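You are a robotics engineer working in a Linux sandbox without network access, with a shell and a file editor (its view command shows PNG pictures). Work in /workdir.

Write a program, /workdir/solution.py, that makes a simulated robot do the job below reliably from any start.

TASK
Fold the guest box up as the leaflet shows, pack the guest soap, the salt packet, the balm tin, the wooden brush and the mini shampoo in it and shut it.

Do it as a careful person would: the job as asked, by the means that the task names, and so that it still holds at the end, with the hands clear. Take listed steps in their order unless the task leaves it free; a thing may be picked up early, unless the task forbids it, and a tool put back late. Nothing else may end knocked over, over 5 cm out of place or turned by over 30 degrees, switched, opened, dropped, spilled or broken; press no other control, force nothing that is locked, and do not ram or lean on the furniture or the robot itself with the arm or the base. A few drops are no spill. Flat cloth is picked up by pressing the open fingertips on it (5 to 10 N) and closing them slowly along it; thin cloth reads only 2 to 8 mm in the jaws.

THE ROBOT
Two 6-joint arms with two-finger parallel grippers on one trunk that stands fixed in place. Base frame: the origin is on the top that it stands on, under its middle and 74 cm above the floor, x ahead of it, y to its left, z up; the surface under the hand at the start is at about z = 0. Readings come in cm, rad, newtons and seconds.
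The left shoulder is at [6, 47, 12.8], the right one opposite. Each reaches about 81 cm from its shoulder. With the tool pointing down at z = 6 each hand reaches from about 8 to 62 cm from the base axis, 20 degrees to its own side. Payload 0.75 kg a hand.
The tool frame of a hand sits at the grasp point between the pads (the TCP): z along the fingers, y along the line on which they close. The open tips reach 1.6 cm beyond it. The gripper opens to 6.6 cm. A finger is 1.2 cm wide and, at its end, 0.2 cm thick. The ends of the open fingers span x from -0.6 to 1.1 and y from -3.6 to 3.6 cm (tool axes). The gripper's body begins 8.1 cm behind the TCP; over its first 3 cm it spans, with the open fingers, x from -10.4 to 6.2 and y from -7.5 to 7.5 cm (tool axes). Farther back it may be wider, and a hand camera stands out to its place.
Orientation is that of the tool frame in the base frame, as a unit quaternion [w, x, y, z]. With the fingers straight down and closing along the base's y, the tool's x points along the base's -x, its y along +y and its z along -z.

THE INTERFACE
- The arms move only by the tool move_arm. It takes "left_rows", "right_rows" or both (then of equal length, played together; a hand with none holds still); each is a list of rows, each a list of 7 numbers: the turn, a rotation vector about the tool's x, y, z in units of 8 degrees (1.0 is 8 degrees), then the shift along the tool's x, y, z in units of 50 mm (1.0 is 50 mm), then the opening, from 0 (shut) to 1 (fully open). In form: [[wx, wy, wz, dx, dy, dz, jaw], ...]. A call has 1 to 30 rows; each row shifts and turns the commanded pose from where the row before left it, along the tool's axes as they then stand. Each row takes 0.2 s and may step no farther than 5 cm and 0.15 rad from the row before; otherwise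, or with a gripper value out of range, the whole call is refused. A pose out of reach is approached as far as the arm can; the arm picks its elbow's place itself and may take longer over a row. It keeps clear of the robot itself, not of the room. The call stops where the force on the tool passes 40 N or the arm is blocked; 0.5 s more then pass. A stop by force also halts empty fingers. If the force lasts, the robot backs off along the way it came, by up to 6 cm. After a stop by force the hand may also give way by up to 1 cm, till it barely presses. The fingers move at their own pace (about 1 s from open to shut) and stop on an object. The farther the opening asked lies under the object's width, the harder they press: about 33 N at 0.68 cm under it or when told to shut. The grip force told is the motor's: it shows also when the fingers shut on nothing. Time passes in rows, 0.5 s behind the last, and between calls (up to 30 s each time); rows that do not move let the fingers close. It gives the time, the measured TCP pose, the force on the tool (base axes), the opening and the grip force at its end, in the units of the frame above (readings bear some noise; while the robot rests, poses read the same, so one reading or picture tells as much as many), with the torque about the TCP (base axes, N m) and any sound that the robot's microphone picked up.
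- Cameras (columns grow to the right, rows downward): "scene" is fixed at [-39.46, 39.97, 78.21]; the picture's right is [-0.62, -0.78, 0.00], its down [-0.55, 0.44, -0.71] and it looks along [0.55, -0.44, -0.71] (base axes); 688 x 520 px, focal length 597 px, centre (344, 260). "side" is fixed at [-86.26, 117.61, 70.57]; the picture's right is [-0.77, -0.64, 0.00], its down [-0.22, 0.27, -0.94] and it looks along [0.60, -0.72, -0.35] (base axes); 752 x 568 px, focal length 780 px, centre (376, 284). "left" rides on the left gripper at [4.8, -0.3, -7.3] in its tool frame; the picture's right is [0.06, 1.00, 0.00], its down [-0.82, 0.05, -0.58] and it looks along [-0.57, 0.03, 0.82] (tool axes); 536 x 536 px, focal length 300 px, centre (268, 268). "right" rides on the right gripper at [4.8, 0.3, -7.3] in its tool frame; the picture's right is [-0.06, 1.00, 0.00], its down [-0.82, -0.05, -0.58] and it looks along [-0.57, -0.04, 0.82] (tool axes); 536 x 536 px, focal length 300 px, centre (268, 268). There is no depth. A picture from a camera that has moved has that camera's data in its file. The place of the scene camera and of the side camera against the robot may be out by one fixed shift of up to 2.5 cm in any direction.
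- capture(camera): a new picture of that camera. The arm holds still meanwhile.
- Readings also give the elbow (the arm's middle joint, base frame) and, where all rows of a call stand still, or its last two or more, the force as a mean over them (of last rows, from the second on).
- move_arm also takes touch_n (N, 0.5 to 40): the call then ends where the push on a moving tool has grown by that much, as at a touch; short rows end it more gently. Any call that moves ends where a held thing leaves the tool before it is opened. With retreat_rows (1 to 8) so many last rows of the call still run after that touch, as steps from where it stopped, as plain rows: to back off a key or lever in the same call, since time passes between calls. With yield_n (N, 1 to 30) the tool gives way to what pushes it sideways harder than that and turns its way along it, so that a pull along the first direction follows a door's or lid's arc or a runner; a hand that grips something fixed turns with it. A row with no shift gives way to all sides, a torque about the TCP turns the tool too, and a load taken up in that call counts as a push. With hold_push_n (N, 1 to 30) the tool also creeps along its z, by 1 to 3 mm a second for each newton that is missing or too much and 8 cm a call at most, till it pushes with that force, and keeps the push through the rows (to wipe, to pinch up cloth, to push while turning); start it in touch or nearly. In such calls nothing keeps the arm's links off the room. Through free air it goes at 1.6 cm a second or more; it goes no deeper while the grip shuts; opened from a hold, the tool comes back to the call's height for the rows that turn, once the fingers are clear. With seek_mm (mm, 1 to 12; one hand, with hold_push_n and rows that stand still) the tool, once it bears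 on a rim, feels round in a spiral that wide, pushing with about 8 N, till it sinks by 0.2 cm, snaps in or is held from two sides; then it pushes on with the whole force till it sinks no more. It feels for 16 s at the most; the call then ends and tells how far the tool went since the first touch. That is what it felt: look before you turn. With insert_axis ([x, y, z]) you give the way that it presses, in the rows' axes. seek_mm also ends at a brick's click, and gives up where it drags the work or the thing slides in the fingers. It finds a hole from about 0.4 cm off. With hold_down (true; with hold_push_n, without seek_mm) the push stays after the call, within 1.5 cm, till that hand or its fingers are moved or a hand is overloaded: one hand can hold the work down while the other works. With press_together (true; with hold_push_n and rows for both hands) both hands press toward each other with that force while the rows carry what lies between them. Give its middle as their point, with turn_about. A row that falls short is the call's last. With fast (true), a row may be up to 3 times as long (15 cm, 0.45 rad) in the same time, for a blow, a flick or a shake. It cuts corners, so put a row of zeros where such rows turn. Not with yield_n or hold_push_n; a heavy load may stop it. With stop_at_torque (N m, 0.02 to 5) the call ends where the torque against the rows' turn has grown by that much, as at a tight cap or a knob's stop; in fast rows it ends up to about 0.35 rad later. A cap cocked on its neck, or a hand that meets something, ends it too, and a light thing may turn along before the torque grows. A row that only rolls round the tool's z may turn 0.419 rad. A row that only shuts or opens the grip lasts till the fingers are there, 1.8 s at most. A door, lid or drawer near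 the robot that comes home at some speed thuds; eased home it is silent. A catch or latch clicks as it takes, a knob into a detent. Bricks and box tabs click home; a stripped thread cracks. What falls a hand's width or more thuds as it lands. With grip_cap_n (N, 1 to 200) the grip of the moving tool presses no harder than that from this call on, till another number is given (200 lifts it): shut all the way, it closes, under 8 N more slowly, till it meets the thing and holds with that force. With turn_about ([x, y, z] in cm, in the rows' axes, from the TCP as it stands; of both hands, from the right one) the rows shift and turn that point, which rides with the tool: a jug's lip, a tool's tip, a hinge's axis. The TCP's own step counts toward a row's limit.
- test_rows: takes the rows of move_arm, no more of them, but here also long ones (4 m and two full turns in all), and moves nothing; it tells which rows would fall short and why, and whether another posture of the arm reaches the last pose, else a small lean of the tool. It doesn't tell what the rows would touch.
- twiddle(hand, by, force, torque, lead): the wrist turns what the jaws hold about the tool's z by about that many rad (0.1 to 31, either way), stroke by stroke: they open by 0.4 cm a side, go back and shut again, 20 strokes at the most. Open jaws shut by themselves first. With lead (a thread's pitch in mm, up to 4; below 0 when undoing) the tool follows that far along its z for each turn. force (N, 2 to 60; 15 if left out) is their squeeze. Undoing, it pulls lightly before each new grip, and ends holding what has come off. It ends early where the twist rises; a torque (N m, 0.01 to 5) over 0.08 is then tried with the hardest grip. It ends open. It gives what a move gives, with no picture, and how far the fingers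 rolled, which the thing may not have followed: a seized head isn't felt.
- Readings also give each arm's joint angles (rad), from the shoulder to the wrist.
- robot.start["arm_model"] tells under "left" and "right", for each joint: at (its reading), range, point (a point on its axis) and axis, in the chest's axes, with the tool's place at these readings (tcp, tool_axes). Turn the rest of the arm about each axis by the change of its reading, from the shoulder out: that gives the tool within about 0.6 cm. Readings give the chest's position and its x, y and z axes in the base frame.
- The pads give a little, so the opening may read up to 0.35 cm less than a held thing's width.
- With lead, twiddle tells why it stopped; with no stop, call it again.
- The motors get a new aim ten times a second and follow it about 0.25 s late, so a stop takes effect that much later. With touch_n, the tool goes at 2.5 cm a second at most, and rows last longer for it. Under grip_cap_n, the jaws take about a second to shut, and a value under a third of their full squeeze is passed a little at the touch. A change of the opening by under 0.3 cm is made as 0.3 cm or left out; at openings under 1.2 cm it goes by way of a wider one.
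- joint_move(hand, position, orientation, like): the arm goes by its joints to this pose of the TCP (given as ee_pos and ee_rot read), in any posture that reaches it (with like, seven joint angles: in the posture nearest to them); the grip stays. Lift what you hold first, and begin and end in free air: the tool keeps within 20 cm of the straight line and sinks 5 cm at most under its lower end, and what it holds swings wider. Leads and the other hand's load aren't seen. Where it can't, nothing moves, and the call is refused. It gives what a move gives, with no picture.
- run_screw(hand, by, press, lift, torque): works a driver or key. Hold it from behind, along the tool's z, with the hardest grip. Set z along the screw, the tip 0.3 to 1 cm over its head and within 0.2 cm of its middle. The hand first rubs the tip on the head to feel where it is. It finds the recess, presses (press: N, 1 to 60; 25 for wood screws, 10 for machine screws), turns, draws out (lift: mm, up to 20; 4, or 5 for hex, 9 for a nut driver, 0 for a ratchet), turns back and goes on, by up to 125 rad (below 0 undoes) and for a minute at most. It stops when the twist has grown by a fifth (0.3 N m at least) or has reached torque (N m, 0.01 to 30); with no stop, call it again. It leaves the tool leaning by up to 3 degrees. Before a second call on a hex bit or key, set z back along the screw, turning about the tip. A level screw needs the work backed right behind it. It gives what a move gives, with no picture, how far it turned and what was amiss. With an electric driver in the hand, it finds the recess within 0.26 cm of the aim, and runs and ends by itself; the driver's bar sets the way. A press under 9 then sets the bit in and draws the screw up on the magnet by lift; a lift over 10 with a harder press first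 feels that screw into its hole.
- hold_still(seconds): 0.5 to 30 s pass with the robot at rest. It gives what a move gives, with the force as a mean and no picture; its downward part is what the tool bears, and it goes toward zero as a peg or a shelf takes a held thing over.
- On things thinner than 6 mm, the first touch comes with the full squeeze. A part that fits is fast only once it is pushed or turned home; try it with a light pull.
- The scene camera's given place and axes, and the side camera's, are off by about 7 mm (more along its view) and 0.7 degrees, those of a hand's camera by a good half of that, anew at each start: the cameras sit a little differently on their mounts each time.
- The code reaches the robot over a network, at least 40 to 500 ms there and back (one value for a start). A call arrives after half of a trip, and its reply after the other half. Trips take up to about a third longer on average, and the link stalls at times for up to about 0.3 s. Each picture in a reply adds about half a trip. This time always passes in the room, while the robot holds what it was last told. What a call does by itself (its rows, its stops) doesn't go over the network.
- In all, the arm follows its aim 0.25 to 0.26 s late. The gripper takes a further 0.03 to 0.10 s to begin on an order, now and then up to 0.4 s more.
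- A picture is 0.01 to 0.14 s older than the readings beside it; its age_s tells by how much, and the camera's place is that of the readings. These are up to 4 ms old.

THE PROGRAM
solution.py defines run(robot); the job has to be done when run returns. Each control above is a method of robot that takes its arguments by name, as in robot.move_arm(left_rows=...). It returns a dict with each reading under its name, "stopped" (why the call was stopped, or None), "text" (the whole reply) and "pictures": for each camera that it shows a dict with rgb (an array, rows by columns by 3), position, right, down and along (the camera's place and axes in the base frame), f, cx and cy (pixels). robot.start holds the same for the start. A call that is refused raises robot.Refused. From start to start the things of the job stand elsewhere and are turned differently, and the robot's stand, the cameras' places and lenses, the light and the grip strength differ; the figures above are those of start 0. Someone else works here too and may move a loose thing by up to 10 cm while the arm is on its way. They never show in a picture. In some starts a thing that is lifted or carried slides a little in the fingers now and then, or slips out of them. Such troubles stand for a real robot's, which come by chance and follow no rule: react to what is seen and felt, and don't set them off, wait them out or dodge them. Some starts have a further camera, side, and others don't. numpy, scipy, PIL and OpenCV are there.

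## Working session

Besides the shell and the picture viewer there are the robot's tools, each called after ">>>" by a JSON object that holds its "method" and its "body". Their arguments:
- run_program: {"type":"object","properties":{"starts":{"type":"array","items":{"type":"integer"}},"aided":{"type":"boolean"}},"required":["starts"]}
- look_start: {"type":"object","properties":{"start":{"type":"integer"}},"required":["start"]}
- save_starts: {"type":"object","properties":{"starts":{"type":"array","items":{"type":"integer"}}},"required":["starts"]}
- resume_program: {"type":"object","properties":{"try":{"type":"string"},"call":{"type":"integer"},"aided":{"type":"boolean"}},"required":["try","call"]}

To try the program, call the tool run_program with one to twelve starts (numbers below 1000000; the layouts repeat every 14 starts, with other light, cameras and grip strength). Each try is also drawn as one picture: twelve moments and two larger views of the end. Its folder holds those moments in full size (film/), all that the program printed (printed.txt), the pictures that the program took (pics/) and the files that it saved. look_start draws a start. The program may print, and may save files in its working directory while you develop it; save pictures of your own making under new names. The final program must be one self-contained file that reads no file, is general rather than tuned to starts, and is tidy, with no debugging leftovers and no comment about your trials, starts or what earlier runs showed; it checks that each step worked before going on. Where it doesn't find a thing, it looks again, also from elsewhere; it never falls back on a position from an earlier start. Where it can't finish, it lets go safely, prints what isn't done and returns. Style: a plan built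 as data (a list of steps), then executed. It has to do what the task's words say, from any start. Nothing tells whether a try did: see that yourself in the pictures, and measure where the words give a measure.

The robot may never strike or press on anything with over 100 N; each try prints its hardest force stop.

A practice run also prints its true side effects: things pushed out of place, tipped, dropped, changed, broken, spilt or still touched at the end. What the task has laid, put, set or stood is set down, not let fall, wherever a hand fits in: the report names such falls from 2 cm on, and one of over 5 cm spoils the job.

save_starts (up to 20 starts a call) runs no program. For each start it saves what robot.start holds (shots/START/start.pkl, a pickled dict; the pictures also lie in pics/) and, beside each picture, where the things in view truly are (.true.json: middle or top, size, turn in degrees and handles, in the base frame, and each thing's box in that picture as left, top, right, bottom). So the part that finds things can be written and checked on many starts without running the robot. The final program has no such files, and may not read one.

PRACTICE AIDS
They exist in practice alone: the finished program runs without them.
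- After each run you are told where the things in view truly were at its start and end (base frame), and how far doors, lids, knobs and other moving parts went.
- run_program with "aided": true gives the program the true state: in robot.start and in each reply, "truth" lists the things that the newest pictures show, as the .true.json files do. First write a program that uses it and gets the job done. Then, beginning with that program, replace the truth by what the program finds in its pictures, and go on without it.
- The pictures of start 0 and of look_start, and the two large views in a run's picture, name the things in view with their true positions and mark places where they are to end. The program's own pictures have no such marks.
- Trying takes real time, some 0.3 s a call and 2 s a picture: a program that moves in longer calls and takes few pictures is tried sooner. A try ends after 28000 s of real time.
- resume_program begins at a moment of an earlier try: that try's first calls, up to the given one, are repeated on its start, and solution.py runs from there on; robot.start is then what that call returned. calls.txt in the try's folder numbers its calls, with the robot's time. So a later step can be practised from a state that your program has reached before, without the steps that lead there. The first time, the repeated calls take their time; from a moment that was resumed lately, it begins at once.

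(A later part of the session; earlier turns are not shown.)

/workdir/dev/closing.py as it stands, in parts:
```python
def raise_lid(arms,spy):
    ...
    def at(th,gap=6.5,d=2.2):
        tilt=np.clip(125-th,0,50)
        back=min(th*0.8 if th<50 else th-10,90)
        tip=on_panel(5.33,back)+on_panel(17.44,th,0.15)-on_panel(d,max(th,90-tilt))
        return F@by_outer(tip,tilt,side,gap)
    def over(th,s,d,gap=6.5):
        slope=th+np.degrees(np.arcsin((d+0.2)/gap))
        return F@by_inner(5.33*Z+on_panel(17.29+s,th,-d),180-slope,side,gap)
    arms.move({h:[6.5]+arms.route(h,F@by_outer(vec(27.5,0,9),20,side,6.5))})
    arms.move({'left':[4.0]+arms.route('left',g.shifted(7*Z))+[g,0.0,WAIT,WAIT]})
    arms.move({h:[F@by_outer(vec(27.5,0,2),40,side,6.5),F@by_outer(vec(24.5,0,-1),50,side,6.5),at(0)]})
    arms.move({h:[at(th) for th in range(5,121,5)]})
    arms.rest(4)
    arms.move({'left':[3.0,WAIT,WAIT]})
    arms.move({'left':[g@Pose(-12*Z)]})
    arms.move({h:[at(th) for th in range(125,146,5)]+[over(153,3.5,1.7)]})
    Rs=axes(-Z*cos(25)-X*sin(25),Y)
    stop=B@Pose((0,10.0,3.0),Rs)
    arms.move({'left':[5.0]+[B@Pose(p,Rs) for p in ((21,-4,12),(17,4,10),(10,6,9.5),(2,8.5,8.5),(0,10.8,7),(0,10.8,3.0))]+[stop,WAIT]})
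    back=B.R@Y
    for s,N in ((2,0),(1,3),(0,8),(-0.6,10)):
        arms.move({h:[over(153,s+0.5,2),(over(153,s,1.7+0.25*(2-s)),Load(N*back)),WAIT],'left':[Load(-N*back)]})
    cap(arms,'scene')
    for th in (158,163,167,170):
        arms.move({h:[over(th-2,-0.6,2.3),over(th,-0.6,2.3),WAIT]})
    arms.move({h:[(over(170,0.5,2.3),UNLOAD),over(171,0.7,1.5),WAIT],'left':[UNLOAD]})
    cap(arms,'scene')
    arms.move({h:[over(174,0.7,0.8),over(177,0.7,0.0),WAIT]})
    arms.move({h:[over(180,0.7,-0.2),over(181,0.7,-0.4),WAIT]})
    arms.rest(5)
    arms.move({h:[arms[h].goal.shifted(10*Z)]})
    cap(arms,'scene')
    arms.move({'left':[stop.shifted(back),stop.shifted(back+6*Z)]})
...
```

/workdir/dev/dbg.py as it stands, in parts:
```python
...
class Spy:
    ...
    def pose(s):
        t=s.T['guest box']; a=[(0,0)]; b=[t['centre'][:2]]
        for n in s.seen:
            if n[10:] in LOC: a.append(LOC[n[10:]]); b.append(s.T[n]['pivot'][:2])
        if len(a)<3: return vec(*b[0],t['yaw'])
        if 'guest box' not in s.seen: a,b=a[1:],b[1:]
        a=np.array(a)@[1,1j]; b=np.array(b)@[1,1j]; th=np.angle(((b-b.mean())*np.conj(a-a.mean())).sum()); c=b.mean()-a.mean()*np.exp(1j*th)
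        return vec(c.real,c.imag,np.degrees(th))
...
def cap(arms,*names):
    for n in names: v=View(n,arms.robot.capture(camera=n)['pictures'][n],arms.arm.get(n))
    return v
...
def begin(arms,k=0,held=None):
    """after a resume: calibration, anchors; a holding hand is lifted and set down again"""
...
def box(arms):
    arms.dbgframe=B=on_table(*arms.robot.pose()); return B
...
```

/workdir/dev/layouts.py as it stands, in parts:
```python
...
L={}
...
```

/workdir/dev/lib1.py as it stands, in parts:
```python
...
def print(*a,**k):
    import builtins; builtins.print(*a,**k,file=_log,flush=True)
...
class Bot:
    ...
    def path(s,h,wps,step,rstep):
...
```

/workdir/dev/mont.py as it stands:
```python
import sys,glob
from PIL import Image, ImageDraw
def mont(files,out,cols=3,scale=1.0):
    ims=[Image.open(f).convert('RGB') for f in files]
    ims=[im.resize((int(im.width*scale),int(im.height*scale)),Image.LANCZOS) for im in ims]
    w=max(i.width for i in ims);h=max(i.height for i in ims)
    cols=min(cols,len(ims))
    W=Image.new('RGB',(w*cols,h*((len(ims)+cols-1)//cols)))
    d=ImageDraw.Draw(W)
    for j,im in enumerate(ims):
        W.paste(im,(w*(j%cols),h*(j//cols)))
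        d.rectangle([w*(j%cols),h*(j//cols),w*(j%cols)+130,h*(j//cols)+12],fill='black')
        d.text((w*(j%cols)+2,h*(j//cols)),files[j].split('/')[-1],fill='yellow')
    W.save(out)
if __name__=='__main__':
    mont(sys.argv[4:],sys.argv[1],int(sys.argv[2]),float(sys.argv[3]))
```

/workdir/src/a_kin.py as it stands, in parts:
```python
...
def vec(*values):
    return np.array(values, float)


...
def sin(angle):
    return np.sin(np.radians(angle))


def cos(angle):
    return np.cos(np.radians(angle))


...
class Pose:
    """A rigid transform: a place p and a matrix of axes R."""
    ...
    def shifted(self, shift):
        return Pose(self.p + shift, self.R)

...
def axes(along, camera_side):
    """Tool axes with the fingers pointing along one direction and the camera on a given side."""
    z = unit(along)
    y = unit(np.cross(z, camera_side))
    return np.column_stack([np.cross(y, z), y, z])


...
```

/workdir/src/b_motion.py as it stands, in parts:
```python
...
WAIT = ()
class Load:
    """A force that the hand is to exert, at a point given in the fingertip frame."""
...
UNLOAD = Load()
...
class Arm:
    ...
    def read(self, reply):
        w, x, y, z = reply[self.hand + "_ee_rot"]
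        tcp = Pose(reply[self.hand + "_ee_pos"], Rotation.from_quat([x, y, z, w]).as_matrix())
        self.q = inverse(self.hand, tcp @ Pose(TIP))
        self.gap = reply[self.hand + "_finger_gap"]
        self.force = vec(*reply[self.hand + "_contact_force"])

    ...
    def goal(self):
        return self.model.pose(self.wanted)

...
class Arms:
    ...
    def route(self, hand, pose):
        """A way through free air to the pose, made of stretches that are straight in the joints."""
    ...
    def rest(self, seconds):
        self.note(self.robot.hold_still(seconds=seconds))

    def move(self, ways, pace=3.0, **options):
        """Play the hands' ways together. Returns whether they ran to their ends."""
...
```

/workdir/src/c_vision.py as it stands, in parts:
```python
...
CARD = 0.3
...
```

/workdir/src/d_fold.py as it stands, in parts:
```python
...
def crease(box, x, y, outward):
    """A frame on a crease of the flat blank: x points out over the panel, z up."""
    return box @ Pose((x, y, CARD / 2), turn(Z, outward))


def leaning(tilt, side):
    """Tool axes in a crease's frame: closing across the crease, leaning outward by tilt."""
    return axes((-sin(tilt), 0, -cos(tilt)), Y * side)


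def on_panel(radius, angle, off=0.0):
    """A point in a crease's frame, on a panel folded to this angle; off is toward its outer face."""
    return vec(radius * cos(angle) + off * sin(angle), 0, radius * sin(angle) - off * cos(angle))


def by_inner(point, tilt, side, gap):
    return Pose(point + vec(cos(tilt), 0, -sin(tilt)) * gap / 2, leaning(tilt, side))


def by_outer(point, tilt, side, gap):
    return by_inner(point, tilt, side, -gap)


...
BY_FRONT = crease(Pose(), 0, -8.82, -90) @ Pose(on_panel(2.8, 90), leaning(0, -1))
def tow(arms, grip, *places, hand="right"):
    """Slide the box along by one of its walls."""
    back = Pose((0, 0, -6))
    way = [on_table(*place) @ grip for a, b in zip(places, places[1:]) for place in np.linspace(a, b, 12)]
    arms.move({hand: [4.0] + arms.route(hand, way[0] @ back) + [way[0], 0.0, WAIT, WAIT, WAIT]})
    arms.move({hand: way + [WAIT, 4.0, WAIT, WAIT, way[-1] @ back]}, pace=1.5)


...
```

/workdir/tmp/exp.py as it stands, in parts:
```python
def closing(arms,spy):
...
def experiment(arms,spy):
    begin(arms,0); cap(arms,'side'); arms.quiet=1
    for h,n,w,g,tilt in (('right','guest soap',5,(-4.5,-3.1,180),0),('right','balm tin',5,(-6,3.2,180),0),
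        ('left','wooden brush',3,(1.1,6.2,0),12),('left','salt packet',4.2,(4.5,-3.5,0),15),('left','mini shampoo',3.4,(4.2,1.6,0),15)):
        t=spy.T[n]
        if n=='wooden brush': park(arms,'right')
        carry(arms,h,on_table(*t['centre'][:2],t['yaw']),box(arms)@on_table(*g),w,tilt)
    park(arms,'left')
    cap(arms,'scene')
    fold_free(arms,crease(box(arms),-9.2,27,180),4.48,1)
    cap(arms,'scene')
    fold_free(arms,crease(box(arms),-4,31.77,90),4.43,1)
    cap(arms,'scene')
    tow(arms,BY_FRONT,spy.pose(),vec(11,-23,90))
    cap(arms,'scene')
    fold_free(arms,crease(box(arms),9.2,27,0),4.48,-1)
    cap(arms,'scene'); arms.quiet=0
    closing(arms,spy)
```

View /workdir/tmp/a.png

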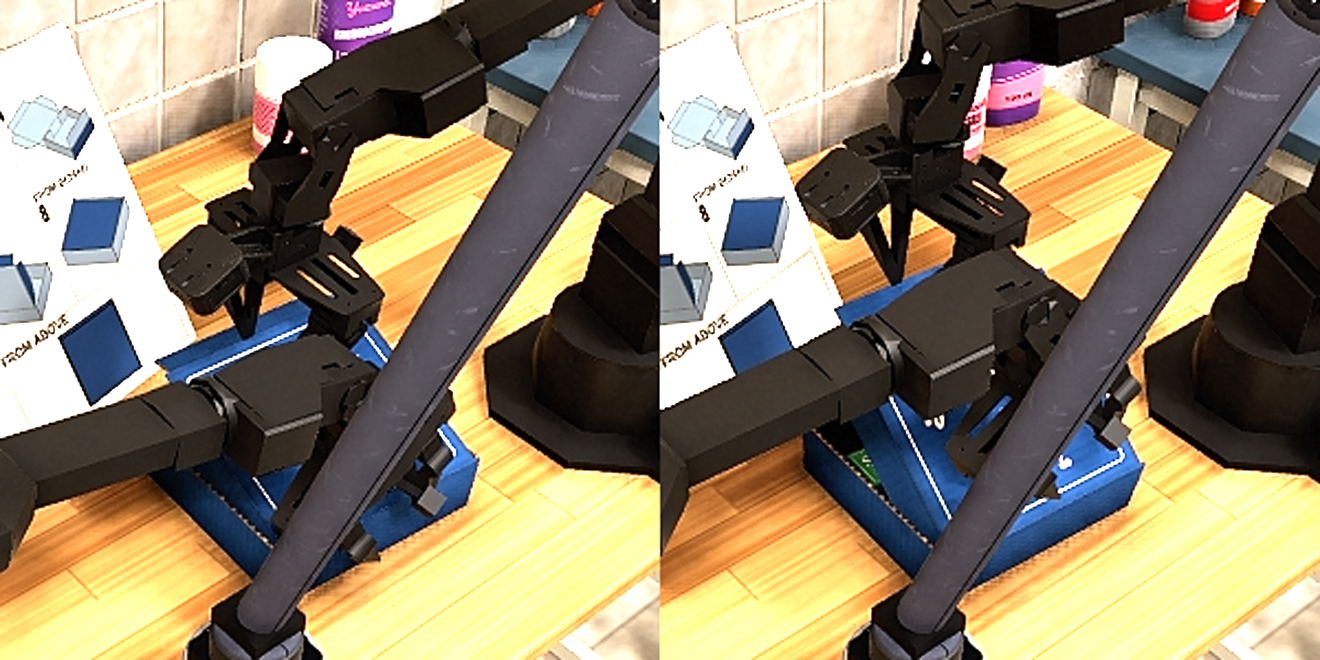

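```bash
cd /workdir && cat > dev/over.py <<'EOF'
def overfold(arms, frame, width, side, now, upto, hand='right', dwell=6):
    radius = width - 1.4
    def pinch(angle):
        return frame @ Pose(on_panel(radius, angle), leaning(min(15, 90 - angle), side))
    def tip(angle, gap=0.8):
        return frame @ by_outer(on_panel(radius, angle, CARD / 2), -50, side, gap), gap
    arms.move({hand: [3.0] + arms.route(hand, pinch(now).shifted(7 * Z)) + [pinch(now), 0.0, WAIT, WAIT]})
    arms.move({hand: [pinch(angle) for angle in np.linspace(now, min(upto,142), 16)] + ([(*tip(152), Load(-9 * Z)), tip(upto), WAIT] if upto>142 else [])})
    arms.rest(dwell)
    end=0.6*upto+8
    arms.move({hand: ([(*tip(148), UNLOAD)] if upto>142 else []) + [pinch(angle) for angle in np.linspace(min(upto,135), end, 9)] + [3.5, WAIT, WAIT, pinch(end-8).shifted(7 * Z)]})
STEADY=Pose((3.0,-8.82,3.2),axes(-Z*cos(40)-X*sin(40),X))
EOF
python3 - <<'E'
s=open('dev/closing.py').read()
a=s.index("    stop=B@"); b=s.index("    back=B.R@Y")
s=s[:a]+'''    stop=B@Pose((0,10.6,3.0),Rs)
    arms.move({'left':[5.0]+[B@Pose(p,Rs) for p in ((21,-4,12),(17,4,10),(10,6,9.5),(2,8.5,8.5),(0,11.5,7))]})
    arms.move({'left':[B@Pose((0,11.8,3),Rs),WAIT]})
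    arms.move({'left':[stop,WAIT]})
'''+s[b:]
s=s.replace("((2,0),(1,3),(0,8),(-0.6,10))","((1,0),(0.4,3),(-0.2,8),(-0.7,9))").replace("1.7+0.25*(2-s)","2.3").replace("s+0.5,2)","s+0.3,2.3)").replace("over(153,3.5,1.7)","over(153,3,2.3)").replace("-0.6,2.3","-0.7,2.3")
s=s.replace("    arms.move({h:[at(th) for th in range(125","    arms.quiet=0\n    arms.move({h:[at(th) for th in range(125")
open('dev/closing.py','w').write(s)
E
cat dev/over.py dev/closing.py - <<'EOF' | dev/mk.sh
def experiment(arms,spy):
    begin(arms,0); arms.quiet=1; overfold(arms,crease(box(arms),-3,31.77,90),4.43,1,52,128); cap(arms,'scene'); raise_lid(arms,spy)
EOF
```

```text
(no output)
```

>>> {"method": "resume_program", "body": {"try": "074_start0", "call": 270, "aided": true}}

```text
start 0: the program ran to its end; ended at 856 s after 18 calls; force stops 0; side effects: guest box lid is still touched; picture: runs/079_start0/film.png
truly, at the start (base frame, cm): guest box middle [6.9, -17.6, 0.2], turned -6.0 degrees; guest soap middle [36.8, -44.6, 1.1], turned 117.0 degrees; guest box inside top [6.9, -17.5, 0.3], turned -6.0 degrees; salt packet middle [38.5, 27.4, 1.1], turned -124.0 degrees; balm tin middle [25.6, -33.0, 1.0], turned 54.0 degrees; wooden brush middle [4.0, 30.7, 1.1], turned 99.0 degrees; mini shampoo middle [23.2, 28.4, 1.1], turned -113.0 degrees; guest box leaflet middle [38.9, -0.6, 13.3], turned -77.0 degrees; guest box right lid wing middle [20.5, 4.6, 0.2], turned to 0.0 degrees (shut 90.0, open 0.0); guest box right side middle [19.2, -18.9, 0.2], turned to 0.0 degrees (shut 90.0, open 0.0); guest box right front ear middle [18.0, -30.6, 0.2], turned to -0.0 degrees (shut 90.0, open 0.0); guest box right back ear middle [20.3, -7.2, 0.2],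 turned to 0.0 degrees (shut 90.0, open 0.0); guest box lid flap middle [10.3, 16.2, 0.2], turned to 0.0 degrees (shut 90.0, open 0.0); guest box lid middle [9.2, 5.4, 0.2], turned to 0.0 degrees (shut 90.0, open 0.0); pocket tissue pack middle [54.0, 37.0, 5.3], turned -98.0 degrees; guest box front wall middle [5.7, -29.4, 0.2], turned to -0.0 degrees (shut 90.0, open 0.0)
truly, at the end (base frame, cm): guest box middle [13.3, -17.3, 0.2], turned 91.0 degrees; guest soap middle [15.9, -21.9, 1.4], turned -88.0 degrees; salt packet middle [17.2, -12.8, 1.4], turned -92.0 degrees; balm tin middle [9.5, -23.1, 1.3], turned -88.0 degrees; wooden brush middle [6.7, -16.6, 1.4], turned 95.0 degrees; guest box lid flap middle [21.0, -17.2, 11.9], turned to 74.7 degrees (shut 90.0, open 0.0); guest box back wall middle [4.2, -17.4, 2.8], turned to 90.5 degrees (shut 90.0, open 0.0); guest box right back ear middle [4.4, -10.7, 2.8], turned to 90.1 degrees (shut 90.0, open 0.0); guest box left back ear middle [4.6, -24.2, 2.8], turned to 90.0 degrees (shut 90.0, open 0.0); guest box wall top middle [22.2, -17.2, 5.5], turned to 86.6 degrees (shut 90.0, open 0.0); guest box lid middle [11.9, -17.3, 9.5], turned to 61.8 degrees (shut 90.0, open 0.0); guest box inner wall middle [21.8, -17.2, 2.9], turned to 92.6 degrees (shut 90.0, open 0.0); guest box right lid wing middle [13.0, -8.0, 7.8], turned to 87.4 degrees (shut 90.0, open 0.0); guest box left lid wing middle [13.3, -26.4, 7.8], turned to 93.1 degrees (shut 90.0, open 0.0); guest box right side middle [13.2, -7.6, 2.8], turned to 89.2 degrees (shut 90.0, open 0.0); guest box left side middle [13.5, -27.0, 2.8], turned to 89.7 degrees (shut 90.0, open 0.0)
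truly, parts that move: guest box right lid wing turns from 90 (shut) to 0 (open) degrees: 0 at the start, 0 to 87.4 on the way, 87.4 at the end; guest box right side turns from 90 (shut) to 0 (open) degrees: 0 at the start, 0 to 89.4 on the way, 89.2 at the end; guest box right front ear turns from 90 (shut) to 0 (open) degrees: -0 at the start, -0 to -0 on the way, -0 at the end; guest box right back ear turns from 90 (shut) to 0 (open) degrees: 0 at the start, 0 to 90.1 on the way, 90.1 at the end; guest box lid flap turns from 90 (shut) to 0 (open) degrees: 0 at the start, 0 to 128.3 on the way, 74.7 at the end; guest box lid turns from 90 (shut) to 0 (open) degrees: 0 at the start, -5.4 to 61.8 on the way, 61.8 at the end; guest box front wall turns from 90 (shut) to 0 (open) degrees: -0 at the start, -0 to 89.6 on the way, 89.5 at the end; guest box wall top turns from 90 (shut) to 0 (open) degrees: 87.4 at the start, 86.6 to 87.4 on the way, 86.6 at the end
```

```bash
/workdir/dev/lg
```

```text
runs/079_start0/
#3 cap scene | 13.1 -17.3 91
#8 cap scene | 13.3 -17.3 91 LLW=93 LF=75 RLW=84
#16 848s r at 0.1 -6.7 12.7 err 0.1 0.0 0.3 F 1 -0 1 gap 6.48 0 | 13.3 -17.3 91 LLW=93 L=61 LF=75 RLW=87
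#17 855s l at 0.3 11.3 6.7 err 0.3 -0.2 -0.3 F 7 -1 -1 gap 5.04 0 | 13.3 -17.3 91 BW=90 L=62 LF=75 RLW=87
   !! ["left hand out of reach, approached as far as the arm can: row 1 (row 1: the arm would meet the robot's body; short by 0.3 cm and 0.0 rad)"]
#18 856s l at 0.1 11.5 5.1 err 0.0 0.0 0.0 F -2 1 0 gap 5.04 0 | 13.3 -17.3 91 BW=90 L=62 LF=75 RLW=87
FAIL stopped
```

```bash
cd /workdir && sed -i 's/cos(25)-X\*sin(25)/cos(30)-X*sin(30)/' dev/closing.py && cat dev/over.py dev/closing.py - <<'EOF' | dev/mk.sh
def experiment(arms,spy):
    begin(arms,0); arms.quiet=1; tow(arms,BY_FRONT,spy.pose(),vec(14.5,-19,90)); cap(arms,'scene'); raise_lid(arms,spy)
EOF
```

```text
(no output)
```

>>> {"method": "resume_program", "body": {"try": "079_start0", "call": 278, "aided": true}}

```text
start 0: the program ran to its end; ended at 890 s after 29 calls; force stops 1, the hardest at 58 N; side effects: guest box lid is still touched; guest box flap is still touched; picture: runs/080_start0/film.png
truly, at the start (base frame, cm): guest box middle [6.9, -17.6, 0.2], turned -6.0 degrees; guest soap middle [36.8, -44.6, 1.1], turned 117.0 degrees; guest box inside top [6.9, -17.5, 0.3], turned -6.0 degrees; salt packet middle [38.5, 27.4, 1.1], turned -124.0 degrees; balm tin middle [25.6, -33.0, 1.0], turned 54.0 degrees; wooden brush middle [4.0, 30.7, 1.1], turned 99.0 degrees; mini shampoo middle [23.2, 28.4, 1.1], turned -113.0 degrees; guest box leaflet middle [38.9, -0.6, 13.3], turned -77.0 degrees; guest box right lid wing middle [20.5, 4.6, 0.2], turned to 0.0 degrees (shut 90.0, open 0.0); guest box right side middle [19.2, -18.9, 0.2], turned to 0.0 degrees (shut 90.0, open 0.0); guest box right front ear middle [18.0, -30.6, 0.2], turned to -0.0 degrees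 (shut 90.0, open 0.0); guest box right back ear middle [20.3, -7.2, 0.2], turned to 0.0 degrees (shut 90.0, open 0.0); guest box lid flap middle [10.3, 16.2, 0.2], turned to 0.0 degrees (shut 90.0, open 0.0); guest box lid middle [9.2, 5.4, 0.2], turned to 0.0 degrees (shut 90.0, open 0.0); pocket tissue pack middle [54.0, 37.0, 5.3], turned -98.0 degrees; guest box front wall middle [5.7, -29.4, 0.2], turned to -0.0 degrees (shut 90.0, open 0.0)
truly, at the end (base frame, cm): guest box middle [16.2, -18.9, 0.2], turned 87.0 degrees; guest soap middle [18.5, -23.7, 1.4], turned -91.0 degrees; salt packet middle [20.3, -14.7, 1.4], turned -96.0 degrees; balm tin middle [12.0, -24.4, 1.3], turned -92.0 degrees; wooden brush middle [9.6, -17.8, 1.4], turned 91.0 degrees; guest box back wall middle [7.0, -18.5, 2.8], turned to 89.3 degrees (shut 90.0, open 0.0); guest box lid flap middle [22.6, -19.2, 9.8], turned to 123.7 degrees (shut 90.0, open 0.0); guest box lid middle [15.0, -18.9, 8.7], turned to 68.5 degrees (shut 90.0, open 0.0); guest box right back ear middle [7.7, -11.7, 2.8], turned to 90.1 degrees (shut 90.0, open 0.0); guest box wall top middle [25.0, -19.4, 5.5], turned to 86.0 degrees (shut 90.0, open 0.0); guest box left back ear middle [7.1, -25.2, 2.8], turned to 90.1 degrees (shut 90.0, open 0.0); guest box inner wall middle [24.7, -19.3, 2.9], turned to 93.2 degrees (shut 90.0, open 0.0); guest box right lid wing middle [16.6, -9.6, 6.9], turned to 87.7 degrees (shut 90.0, open 0.0); guest box left lid wing middle [15.7, -28.0, 6.9], turned to 93.1 degrees (shut 90.0, open 0.0); guest box right side middle [16.7, -9.2, 2.8], turned to 89.3 degrees (shut 90.0, open 0.0); guest box left side middle [15.7, -28.6, 2.8], turned to 89.7 degrees (shut 90.0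, open 0.0)
truly, parts that move: guest box right lid wing turns from 90 (shut) to 0 (open) degrees: 0 at the start, 0 to 87.7 on the way, 87.7 at the end; guest box right side turns from 90 (shut) to 0 (open) degrees: 0 at the start, 0 to 89.4 on the way, 89.3 at the end; guest box right front ear turns from 90 (shut) to 0 (open) degrees: -0 at the start, -0 to -0 on the way, -0 at the end; guest box right back ear turns from 90 (shut) to 0 (open) degrees: 0 at the start, 0 to 90.1 on the way, 90.1 at the end; guest box lid flap turns from 90 (shut) to 0 (open) degrees: 0 at the start, 0 to 128.3 on the way, 123.7 at the end; guest box lid turns from 90 (shut) to 0 (open) degrees: 0 at the start, -5.4 to 74.9 on the way, 68.5 at the end; guest box front wall turns from 90 (shut) to 0 (open) degrees: -0 at the start, -0 to 89.6 on the way, 89.5 at the end; guest box wall top turns from 90 (shut) to 0 (open) degrees: 87.4 at the start, 86 to 87.4 on the way, 86 at the end
```

```bash
/workdir/dev/lg
```

```text
runs/080_start0/
#3 cap scene | 13.3 -17.3 91 LLW=93 LF=75 RLW=84
#6 cap scene | 14.6 -18.7 90
#14 868s r at 0.0 -6.6 12.9 err 0.0 0.1 0.5 F 1 -0 2 gap 6.54 0 | 14.6 -18.8 90 LLW=93 L=60 LF=75 RLW=88
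#15 874s l at 0.2 11.4 6.7 err 0.2 -0.1 -0.3 F 6 -0 -1 gap 5.04 0 | 14.6 -18.8 90 BW=90 L=61 LF=75 RLW=88
#16 875s l at -0.1 12.1 3.0 err -0.1 0.3 -0.0 F -1 1 4 gap 5.04 0 | 14.6 -18.8 90 BW=90 L=61 LF=75 RLW=88
#17 876s l at -0.1 11.0 2.7 err -0.1 0.4 -0.3 F -7 1 1 gap 5.04 0 | 15.5 -19.0 88 BW=90 L=60 LF=75 RLW=88
#18 878s r at -0.1 -5.2 11.4 err -0.1 -0.2 -0.1 F 2 -2 3 gap 6.55 1 | 15.5 -19.0 88 BW=90 L=61 LF=83 RLW=88
#18 878s l at -0.1 11.0 2.8 err -0.1 0.4 -0.2 F -3 1 -1 gap 5.04 0 
#19 879s r at -0.1 -4.5 11.0 err -0.1 -0.1 -0.2 F 1 -4 2 gap 6.57 1 | 15.7 -19.0 87 BW=90 L=61 LF=104 RLW=88
#19 879s l at -0.0 10.6 2.9 err -0.0 0.0 -0.1 F 0 3 0 gap 5.05 1 
#20 880s r at -0.0 -4.1 11.0 err -0.0 -0.2 0.0 F 0 -8 4 gap 6.59 2 | 15.9 -19.0 87 BW=90 LLW=93 L=60 LF=122 RLW=88
#20 880s l at -0.0 10.3 2.9 err -0.0 -0.3 -0.1 F 1 8 -0 gap 5.05 1 
#21 881s r at 0.1 -3.7 10.9 err 0.1 -0.3 0.2 F 1 -9 6 gap 6.59 2 | 15.9 -19.0 87 BW=90 LLW=93 L=58 LF=124 RLW=88
#21 881s l at -0.0 10.3 2.9 err -0.0 -0.3 -0.1 F 1 9 -0 gap 5.07 1 
#22 cap scene | 15.9 -19.0 87 BW=90 LLW=93 L=58 LF=124 RLW=88
#23 883s r at 0.1 -4.0 9.9 err 0.1 -0.1 0.3 F -7 -8 5 gap 6.59 1 | 15.9 -19.0 87 BW=90 L=62 LF=125 RLW=88
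#24 884s r at 0.1 -4.3 8.9 err 0.1 -0.2 0.5 F -4 -9 6 gap 6.59 2 | 15.9 -19.0 87 BW=90 L=67 LF=125 RLW=88
#25 886s r at 0.1 -4.5 8.0 err 0.1 -0.2 0.5 F -6 -10 7 gap 6.59 2 | 15.9 -19.0 87 BW=90 L=72 LF=125 RLW=88
#26 887s r at 0.1 -4.6 7.3 err 0.1 -0.2 0.5 F -5 -10 8 gap 6.59 2 | 15.9 -19.0 87 BW=90 L=75 LF=125 RLW=88
#27 888s r at 0.2 -4.8 8.2 err 0.2 0.8 1.0 F -3 4 19 gap 6.61 2 | 16.2 -19.0 87 BW=90 L=71 LF=125 RLW=88
#27 888s l at -0.1 10.4 2.9 err -0.1 -0.2 -0.1 F -2 -0 0 gap 5.04 0 
#28 cap scene | 16.2 -19.0 87 BW=90 L=71 LF=125 RLW=88
   !! ['stopped in row 3 (right hand): the force on the tool passed its limit at 58 N (the readings are from after the stop); the commanded pose is now the measured one']
#29 890s r at 0.3 -4.6 8.9 err 0.0 0.0 0.0 F -1 1 2 gap 6.59 2 | 16.2 -18.9 87 BW=89 L=68 LF=124 RLW=88
FAIL stopped
```

```bash
cd /workdir && cat > dev/closing.py <<'EOF'
def raise_lid(arms,spy):
    B=box(arms)
    g=B@STEADY
    h='right'; F=crease(B,-1,9.15,90); side=1
    def at(th,gap=6.5,d=2.2):
        tilt=np.clip(125-th,0,50)
        back=min(th*0.8 if th<50 else th-10,90)
        tip=on_panel(5.33,back)+on_panel(17.44,th,0.15)-on_panel(d,max(th,90-tilt))
        return F@by_outer(tip,tilt,side,gap)
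    def over(th,s,d,gap=6.5):
        slope=th+np.degrees(np.arcsin((d+0.2)/gap))
        return F@by_inner(5.33*Z+on_panel(17.29+s,th,-d),180-slope,side,gap)
    arms.move({h:[6.5]+arms.route(h,F@by_outer(vec(27.5,0,9),20,side,6.5))})
    arms.move({'left':[4.0]+arms.route('left',g.shifted(7*Z))+[g,0.0,WAIT,WAIT]})
    arms.move({h:[F@by_outer(vec(27.5,0,2),40,side,6.5),F@by_outer(vec(24.5,0,-1),50,side,6.5),at(0)]})
    arms.move({h:[at(th) for th in range(5,121,5)]})
    arms.rest(4)
    arms.move({'left':[3.0,WAIT,WAIT,g@Pose(-12*Z)]})
    arms.quiet=0
    arms.move({h:[at(th) for th in range(125,146,5)]+[over(156,2.6,2.3)]})
    along=-Z*cos(30)-X*sin(30)
    stop=B@Pose((0.5,10.4,4.0),axes(along,X))
    arms.move({'left':[0.0]+[B@Pose(p,axes(along,Y)) for p in ((21,-4,12),(17,4,10),(10,6,9.5),(3,9,9))]+[stop.shifted(B.R@vec(0,0.8,3)),stop.shifted(B.R@vec(0,0.8,0)),stop,WAIT]})
    back=B.R@Y
    for s,N in ((0.8,0),(0.1,3),(-0.5,5)):
        arms.move({h:[over(156,s+0.3,2.3),(over(156,s,2.3),Load(N*back)),WAIT],'left':[Load(-N*back)]})
    for th in (162,167,171):
        arms.move({h:[over(th-2,-0.5,2.3),over(th,-0.5,2.3),WAIT]})
    arms.move({h:[(over(171,0.6,2.2),UNLOAD),over(172,0.8,1.5),WAIT],'left':[UNLOAD]})
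    arms.move({'left':[stop.shifted(B.R@vec(0,3,0))]})
    arms.move({h:[over(174,0.7,0.8),over(177,0.7,0.0),WAIT]})
    arms.move({h:[over(180,0.7,-0.2),over(181,0.7,-0.4),WAIT]})
    arms.rest(5)
    arms.move({h:[arms[h].goal.shifted(12*Z)]})
    cap(arms,'scene')
    arms.rest(30)
    cap(arms,'scene')
EOF
cat dev/over.py dev/closing.py - <<'EOF' | dev/mk.sh
def experiment(arms,spy):
    begin(arms,0); arms.quiet=1; raise_lid(arms,spy)
EOF
```

```text
(no output)
```

>>> {"method": "resume_program", "body": {"try": "080_start0", "call": 284, "aided": true}}

```text
start 0: the program ran to its end; ended at 889 s after 20 calls; force stops 0; side effects: guest box lid is still touched; picture: runs/081_start0/film.png
truly, at the start (base frame, cm): guest box middle [6.9, -17.6, 0.2], turned -6.0 degrees; guest soap middle [36.8, -44.6, 1.1], turned 117.0 degrees; guest box inside top [6.9, -17.5, 0.3], turned -6.0 degrees; salt packet middle [38.5, 27.4, 1.1], turned -124.0 degrees; balm tin middle [25.6, -33.0, 1.0], turned 54.0 degrees; wooden brush middle [4.0, 30.7, 1.1], turned 99.0 degrees; mini shampoo middle [23.2, 28.4, 1.1], turned -113.0 degrees; guest box leaflet middle [38.9, -0.6, 13.3], turned -77.0 degrees; guest box right lid wing middle [20.5, 4.6, 0.2], turned to 0.0 degrees (shut 90.0, open 0.0); guest box right side middle [19.2, -18.9, 0.2], turned to 0.0 degrees (shut 90.0, open 0.0); guest box right front ear middle [18.0, -30.6, 0.2], turned to -0.0 degrees (shut 90.0, open 0.0); guest box right back ear middle [20.3, -7.2, 0.2], turned to 0.0 degrees (shut 90.0, open 0.0); guest box lid flap middle [10.3, 16.2, 0.2], turned to 0.0 degrees (shut 90.0, open 0.0); guest box lid middle [9.2, 5.4, 0.2], turned to 0.0 degrees (shut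 90.0, open 0.0); pocket tissue pack middle [54.0, 37.0, 5.3], turned -98.0 degrees; guest box front wall middle [5.7, -29.4, 0.2], turned to -0.0 degrees (shut 90.0, open 0.0)
truly, at the end (base frame, cm): guest box middle [15.1, -18.7, 0.2], turned 90.0 degrees; guest soap middle [17.7, -23.4, 1.4], turned -88.0 degrees; salt packet middle [19.1, -14.3, 1.4], turned -93.0 degrees; balm tin middle [11.2, -24.4, 1.3], turned -89.0 degrees; wooden brush middle [8.5, -17.9, 1.4], turned 94.0 degrees; guest box lid flap middle [23.2, -18.7, 5.9], turned to 95.6 degrees (shut 90.0, open 0.0); guest box wall top middle [24.0, -18.7, 5.5], turned to 86.0 degrees (shut 90.0, open 0.0); guest box back wall middle [6.0, -18.7, 2.8], turned to 90.0 degrees (shut 90.0, open 0.0); guest box inner wall middle [23.6, -18.7, 2.9], turned to 93.2 degrees (shut 90.0, open 0.0); guest box lid middle [14.6, -18.7, 6.8], turned to 81.1 degrees (shut 90.0, open 0.0); guest box front wall middle [24.3, -18.7, 2.8], turned to 89.5 degrees (shut 90.0, open 0.0); guest box right back ear middle [6.3, -12.0, 2.8], turned to 90.0 degrees (shut 90.0, open 0.0); guest box left back ear middle [6.3, -25.5, 2.8], turned to 90.0 degrees (shut 90.0, open 0.0); guest box left lid wing middle [15.2, -27.8, 4.8], turned to 93.1 degrees (shut 90.0, open 0.0); guest box right lid wing middle [15.2, -9.5, 4.8], turned to 87.8 degrees (shut 90.0, open 0.0); guest box left side middle [15.1, -28.4, 2.8], turned to 89.7 degrees (shut 90.0, open 0.0)
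truly, parts that move: guest box right lid wing turns from 90 (shut) to 0 (open) degrees: 0 at the start, 0 to 87.8 on the way, 87.8 at the end; guest box right side turns from 90 (shut) to 0 (open) degrees: 0 at the start, 0 to 89.4 on the way, 89.3 at the end; guest box right front ear turns from 90 (shut) to 0 (open) degrees: -0 at the start, -0 to -0 on the way, -0 at the end; guest box right back ear turns from 90 (shut) to 0 (open) degrees: 0 at the start, 0 to 90.1 on the way, 90 at the end; guest box lid flap turns from 90 (shut) to 0 (open) degrees: 0 at the start, 0 to 109.6 on the way, 95.6 at the end; guest box lid turns from 90 (shut) to 0 (open) degrees: 0 at the start, -0.2 to 81.1 on the way, 81.1 at the end; guest box front wall turns from 90 (shut) to 0 (open) degrees: -0 at the start, -0 to 89.6 on the way, 89.5 at the end; guest box left lid wing turns from 90 (shut) to 0 (open) degrees: 93.1 at the start, 93.1 to 93.1 on the way, 93.1 at the end
```

```bash
/workdir/dev/lg
```

```text
runs/081_start0/
#3 cap scene | 14.6 -18.7 90
#10 869s r at -0.9 -6.6 11.7 err 0.1 0.1 0.3 F 1 -0 3 gap 6.54 0 | 14.6 -18.7 90 LLW=93 L=64 LF=75 RLW=88
#12 879s l at 0.5 10.5 4.2 err 0.0 0.1 0.2 F -3 1 1 gap 0.0 23 | 14.6 -18.7 90 BW=90 LLW=93 L=65 LF=75
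#13 880s r at -1.1 -5.2 10.6 err -0.1 -0.2 -0.1 F 3 -1 1 gap 6.54 0 | 14.5 -18.7 90 BW=90 LLW=93 L=66 LF=75
#13 880s l at 0.6 10.5 4.2 err 0.1 0.1 0.2 F 4 -0 -1 gap 0.0 23 
#14 881s r at -1.1 -4.3 10.2 err -0.1 0.1 -0.2 F 1 -2 0 gap 6.57 0 | 14.6 -18.8 90 BW=90 LLW=93 L=66 LF=90
#14 881s l at 0.5 10.3 4.2 err 0.0 -0.1 0.2 F -1 4 2 gap 0.0 23 
#15 883s r at -1.0 -3.7 10.0 err 0.0 0.2 -0.1 F 2 -3 2 gap 6.57 2 | 14.7 -18.7 90 BW=90 LLW=93 L=66 LF=109
#15 883s l at 0.6 10.1 4.3 err 0.1 -0.3 0.3 F 5 4 -2 gap 0.0 24 
#16 884s r at -0.8 -4.1 9.0 err 0.2 0.2 0.3 F -3 0 0 gap 6.57 0 | 14.8 -18.7 90 BW=90 LLW=93 L=69 LF=109
#17 885s r at -0.8 -4.3 7.8 err 0.2 0.2 0.3 F -2 -1 1 gap 6.57 1 | 14.8 -18.7 90 BW=90 LLW=93 L=74 LF=110
#18 887s r at -0.8 -4.5 6.9 err 0.2 0.2 0.3 F -3 -1 1 gap 6.57 0 | 14.9 -18.7 90 BW=90 LLW=93 L=78 LF=110
#19 888s r at -0.9 -5.7 6.9 err 0.1 0.0 -0.1 F 3 -1 0 gap 6.54 0 | 15.1 -18.7 90 BW=90 LLW=93 L=81 LF=96
#19 888s l at 0.5 10.2 4.4 err -0.0 -0.2 0.4 F 4 -1 -1 gap 0.0 23 
   !! ["left hand out of reach, approached as far as the arm can: row 1 (row 1: the arm would meet the robot's body; short by 1.1 cm and 0.0 rad)"]
#20 889s l at 0.5 12.3 4.1 err 0.0 0.0 0.0 F 6 -1 0 gap 0.0 23 | 15.1 -18.7 90 BW=90 LLW=93 L=81 LF=96
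FAIL stopped
```

```bash
cd /workdir && cat dev/over.py - <<'EOF' | dev/mk.sh
def experiment(arms,spy):
    begin(arms,0); B=box(arms)
    h='right'; F=crease(B,-1,9.15,90); side=1
    def over(th,s,d,gap=6.5):
        slope=th+np.degrees(np.arcsin((d+0.2)/gap))
        return F@by_inner(5.33*Z+on_panel(17.29+s,th,-d),180-slope,side,gap)
    arms.move({h:[over(174,0.7,0.8),over(177,0.7,0.0),WAIT]})
    arms.move({h:[over(180,0.7,-0.2),over(181,0.7,-0.4),WAIT]})
    arms.move({h:[over(182,0.7,-0.6),WAIT]})
    arms.rest(8)
    arms.move({h:[arms[h].goal.shifted(12*Z)]})
    cap(arms,'scene')
    for i in range(3):
        arms.rest(20)
        cap(arms,'scene')
EOF
```

```text
(no output)
```

>>> {"method": "resume_program", "body": {"try": "081_start0", "call": 304, "aided": true}}

```text
start 0: the program ran to its end; ended at 972 s after 15 calls; force stops 0; side effects: none; picture: runs/082_start0/film.png
truly, at the start (base frame, cm): guest box middle [6.9, -17.6, 0.2], turned -6.0 degrees; guest soap middle [36.8, -44.6, 1.1], turned 117.0 degrees; guest box inside top [6.9, -17.5, 0.3], turned -6.0 degrees; salt packet middle [38.5, 27.4, 1.1], turned -124.0 degrees; balm tin middle [25.6, -33.0, 1.0], turned 54.0 degrees; wooden brush middle [4.0, 30.7, 1.1], turned 99.0 degrees; mini shampoo middle [23.2, 28.4, 1.1], turned -113.0 degrees; guest box leaflet middle [38.9, -0.6, 13.3], turned -77.0 degrees; guest box right lid wing middle [20.5, 4.6, 0.2], turned to 0.0 degrees (shut 90.0, open 0.0); guest box right side middle [19.2, -18.9, 0.2], turned to 0.0 degrees (shut 90.0, open 0.0); guest box right front ear middle [18.0, -30.6, 0.2], turned to -0.0 degrees (shut 90.0, open 0.0); guest box right back ear middle [20.3, -7.2, 0.2],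 turned to 0.0 degrees (shut 90.0, open 0.0); guest box lid flap middle [10.3, 16.2, 0.2], turned to 0.0 degrees (shut 90.0, open 0.0); guest box lid middle [9.2, 5.4, 0.2], turned to 0.0 degrees (shut 90.0, open 0.0); pocket tissue pack middle [54.0, 37.0, 5.3], turned -98.0 degrees; guest box front wall middle [5.7, -29.4, 0.2], turned to -0.0 degrees (shut 90.0, open 0.0)
truly, at the end (base frame, cm): guest box middle [15.1, -18.7, 0.2], turned 90.0 degrees; guest soap middle [17.7, -23.4, 1.4], turned -88.0 degrees; guest box inside top [15.0, -18.7, 0.3], turned 90.0 degrees; salt packet middle [19.1, -14.3, 1.4], turned -93.0 degrees; balm tin middle [11.2, -24.4, 1.3], turned -89.0 degrees; wooden brush middle [8.5, -17.9, 1.4], turned 94.0 degrees; guest box back wall middle [5.9, -18.7, 2.8], turned to 89.1 degrees (shut 90.0, open 0.0); guest box left back ear middle [6.3, -25.5, 2.8], turned to 90.0 degrees (shut 90.0, open 0.0); guest box right back ear middle [6.3, -12.0, 2.8], turned to 89.6 degrees (shut 90.0, open 0.0); guest box lid middle [14.6, -18.7, 5.3], turned to 91.7 degrees (shut 90.0, open 0.0); guest box wall top middle [24.0, -18.7, 5.5], turned to 86.0 degrees (shut 90.0, open 0.0); guest box left lid wing middle [14.9, -27.8, 3.3], turned to 93.1 degrees (shut 90.0, open 0.0); guest box right lid wing middle [14.9, -9.5, 3.3], turned to 88.0 degrees (shut 90.0, open 0.0); guest box left side middle [15.2, -28.4, 2.8], turned to 89.7 degrees (shut 90.0, open 0.0); guest box right side middle [15.1, -9.1, 2.8], turned to 89.3 degrees (shut 90.0, open 0.0); guest box lid flap middle [23.2, -18.7, 3.0], turned to 88.4 degrees (shut 90.0, open 0.0)
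truly, parts that move: guest box right lid wing turns from 90 (shut) to 0 (open) degrees: 0 at the start, 0 to 88 on the way, 88 at the end; guest box right side turns from 90 (shut) to 0 (open) degrees: 0 at the start, 0 to 89.4 on the way, 89.3 at the end; guest box right front ear turns from 90 (shut) to 0 (open) degrees: -0 at the start, -0 to -0 on the way, -0 at the end; guest box right back ear turns from 90 (shut) to 0 (open) degrees: 0 at the start, 0 to 90.1 on the way, 89.6 at the end; guest box lid flap turns from 90 (shut) to 0 (open) degrees: 0 at the start, 0 to 109.6 on the way, 88.4 at the end; guest box lid turns from 90 (shut) to 0 (open) degrees: 0 at the start, 0 to 91.7 on the way, 91.7 at the end; guest box front wall turns from 90 (shut) to 0 (open) degrees: -0 at the start, -0 to 89.6 on the way, 89.5 at the end; guest box wall top turns from 90 (shut) to 0 (open) degrees: 86.6 at the start, 86 to 86.6 on the way, 86 at the end
```

```bash
/workdir/dev/lg
```

```text
runs/082_start0/
#3 cap scene | 15.1 -18.7 90 BW=90 LLW=93 L=82 LF=95
#4 896s r at -1.0 -5.6 6.5 err -0.0 0.0 0.1 F 2 -0 1 gap 6.55 0 | 15.2 -18.7 90 BW=90 LLW=93 L=85 LF=94
#5 897s r at -1.0 -5.5 5.8 err 0.0 0.0 0.3 F 1 -1 3 gap 6.55 0 | 15.2 -18.7 90 BW=90 LLW=93 L=89 LF=91
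#6 898s r at -1.0 -5.6 5.5 err 0.0 0.0 0.2 F 2 -2 2 gap 6.54 0 | 15.2 -18.7 90 BW=90 LLW=93 L=91 LF=89
#8 908s r at -1.0 -5.4 17.1 err 0.0 0.2 -0.2 F -0 0 -2 gap 6.54 0 | 15.1 -18.7 90 BW=89 LLW=93 L=92 LF=88 RLW=88
#9 cap scene | 15.1 -18.7 90 BW=89 LLW=93 L=92 LF=88 RLW=88
#11 cap scene | 15.1 -18.7 90 BW=89 LLW=93 L=92 RLW=88
#13 cap scene | 15.1 -18.7 90 BW=89 LLW=93 L=92 RLW=88
#15 cap scene | 15.1 -18.7 90 BW=89 LLW=93 L=92 RLW=88
```

```bash
cd /workdir && cp dev/closing.py dev/closing_ok.py && ls shots/0 shots/0/pics && cat dev/layouts.py dev/env.py && python3 dev/mont.py tmp/a.png 3 0.75 $(for k in 1 2 3 5 9 12; do echo shots/$k/pics/*scene.png; done)
```

```text
shots/0:
pics
start.pkl

shots/0/pics:
000_left.json
000_left.png
000_left.true.json
000_right.json
000_right.png
000_right.true.json
000_scene.json
000_scene.png
000_scene.true.json
000_side.json
000_side.png
000_side.true.json
import json,glob,numpy as np,pickle
L={}
for k in range(14):
    T={}
    for f in glob.glob(f'/workdir/shots/{k}/pics/*.true.json'):
        d=json.load(open(f))
        for t in (d if isinstance(d,list) else d['things']): T[t['name']]=t
    L[k]=T
if __name__=='__main__':
    import cv2
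    exec(open('/workdir/src/a_kin.py').read()); exec(open('/workdir/src/c_vision.py').read())
    S=3.0; tiles=[]
    px=lambda p:np.int32(np.c_[(62-p[:,1])*S,(60-p[:,0])*S]*8)
    for k,T in L.items():
        im=np.full((int(76*S),int(130*S),3),235,np.uint8); im[int(69.5*S):]=180
        b=T['guest box']; o=np.r_[OUTLINE,OUTLINE[::-1]*[-1,1]]; B=on_table(*b['centre'][:2],b['yaw'])
        cv2.fillPoly(im,[px(B@np.c_[o,0*o[:,0]])],(230,170,120),cv2.LINE_AA,3)
        for n,t in T.items():
            if 'size' in t and 'centre' in t:
                c=np.array([(1,1,0),(1,-1,0),(-1,-1,0),(-1,1,0)])*t['size']/2
                cv2.polylines(im,[px(on_table(*t['centre'][:2],t['yaw'])@c)],True,(0,0,200) if 'leaf' in n else (0,100,0),1,cv2.LINE_AA,3)
        for c,r in (((0,0),4.8),((6,47),10),((6,-47),10)): cv2.circle(im,tuple(px(np.array([c]))[0].tolist()),int(r*S*8),(60,60,60),2,cv2.LINE_AA,3)
        cv2.putText(im,str(k),(5,20),0,0.7,(0,0,0),2); im[:,-1]=0
        tiles.append(im)
        t=T.get('guest box leaflet'); print(k,t and (t['centre'][:2],t['yaw']),b['size'],end='; ')
    tiles+= [tiles[0]*0]
    cv2.imwrite('/workdir/tmp/a.png',np.vstack([np.hstack(tiles[i:i+3]) for i in range(0,15,3)]))
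import glob,pickle,sys,json
for _f in sorted(glob.glob('/workdir/src/*.py')): exec(open(_f).read())
np.set_printoptions(precision=2,suppress=True,linewidth=220)
```

View /workdir/tmp/a.png

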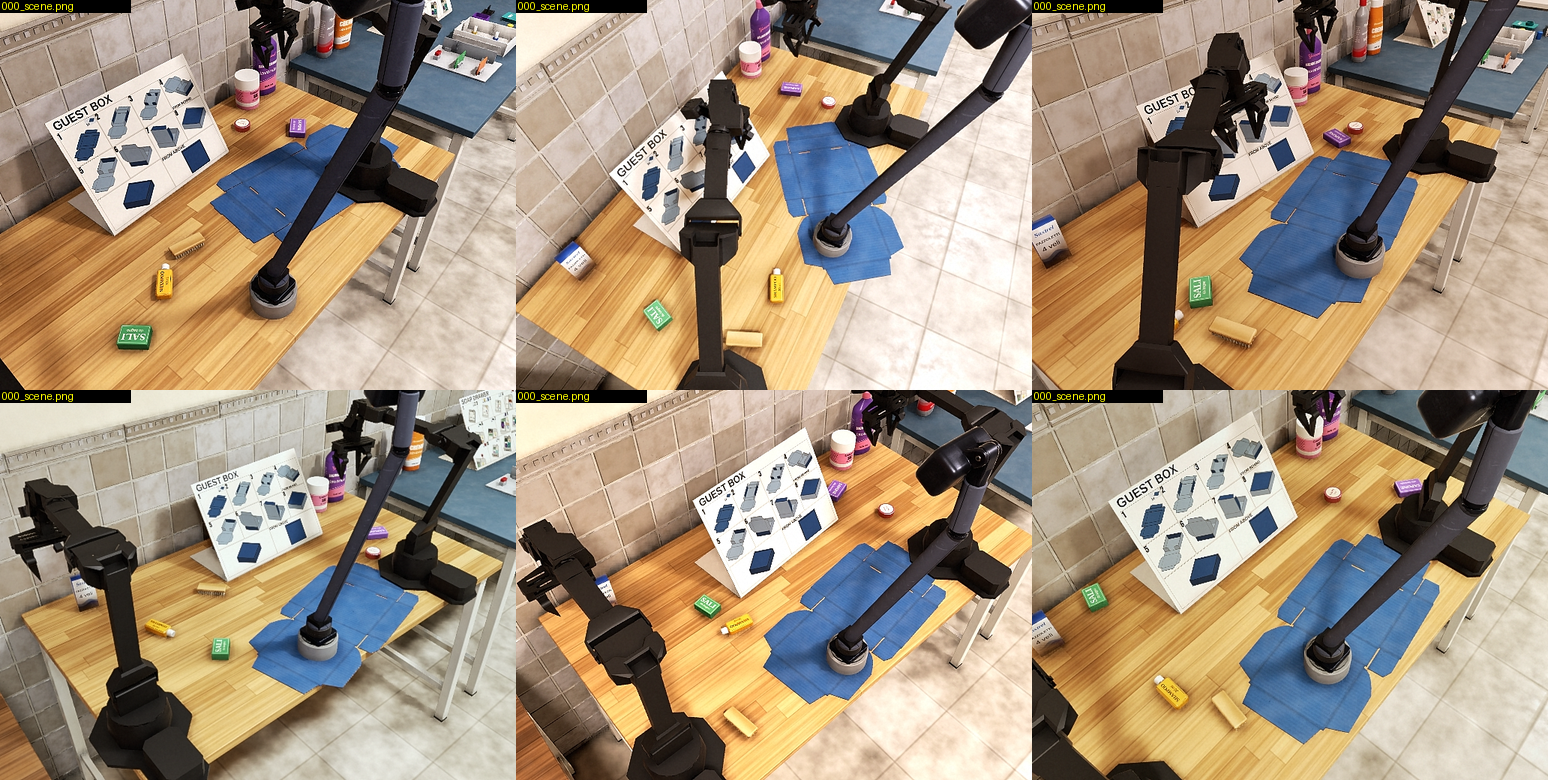

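```bash
cd /workdir && python3 dev/layouts.py && cp tmp/a.png tmp/lay.png && python3 dev/mont.py tmp/b.png 3 0.75 $(for k in 4 6 7 8 10 11; do echo shots/$k/pics/*scene.png; done); python3 - <<'E'
import json
for k in range(14):
    d=json.load(open(f'/workdir/shots/{k}/pics/000_scene.json')); print(k,[round(x) for x in d['position']],d['f'],end=' | ')
import sys; sys.path.insert(0,'/workdir/dev')
from layouts import L
for n,t in L[0].items():
    if 'guest box ' not in n or 'leaf' in n: print(n,t.get('size'))
E
```

```text
0 ([38.9, -0.6], -77.0) [19.3, 18.3, 0.3]; 1 None [19.3, 18.3, 0.3]; 2 ([40.2, 0.5], -94.0) [19.3, 18.3, 0.3]; 3 ([42.9, -9.6], -96.0) [19.3, 18.3, 0.3]; 4 ([40.3, -11.9], -87.0) [19.3, 18.3, 0.3]; 5 ([48.5, -20.8], -88.0) [19.3, 18.3, 0.3]; 6 ([45.9, -4.0], -89.0) [19.3, 18.3, 0.3]; 7 ([46.2, -1.3], -82.0) [19.3, 18.3, 0.3]; 8 ([48.9, -8.4], -86.0) [19.3, 18.3, 0.3]; 9 ([43.6, -11.8], -84.0) [19.3, 18.3, 0.3]; 10 ([39.3, -14.6], -81.0) [19.3, 18.3, 0.3]; 11 ([47.9, -3.1], -92.0) [19.3, 18.3, 0.3]; 12 ([43.2, -8.6], -90.0) [19.3, 18.3, 0.3]; 13 ([40.8, -14.0], -88.0) [19.3, 18.3, 0.3]; 0 [-39, 40, 78] 596.9 | 1 [-34, 45, 86] 622.9 | 2 [-9, 49, 94] 495.0 | 3 [-27, 59, 70] 583.9 | 4 [-21, -56, 90] 537.8 | 5 [-69, 76, 93] 714.3 | 6 [-17, -58, 94] 613.8 | 7 [-29, 46, 79] 564.7 | 8 [-16, 48, 97] 598.5 | 9 [-42, 60, 118] 714.3 | 10 [-51, 42, 85] 714.3 | 11 [-52, -91, 87] 714.3 | 12 [-26, 43, 94] 637.7 | 13 [-43, -72, 63] 573.2 | guest box [19.3, 18.3, 0.3]
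guest soap [7.5, 5.0, 2.2]
salt packet [6.0, 4.2, 2.2]
balm tin [5.0, 5.0, 2.0]
wooden brush [8.2, 3.0, 2.2]
mini shampoo [8.6, 3.4, 2.1]
guest box leaflet [42.0, 19.3, 26.5]
pocket tissue pack [5.5, 2.6, 10.5]
```

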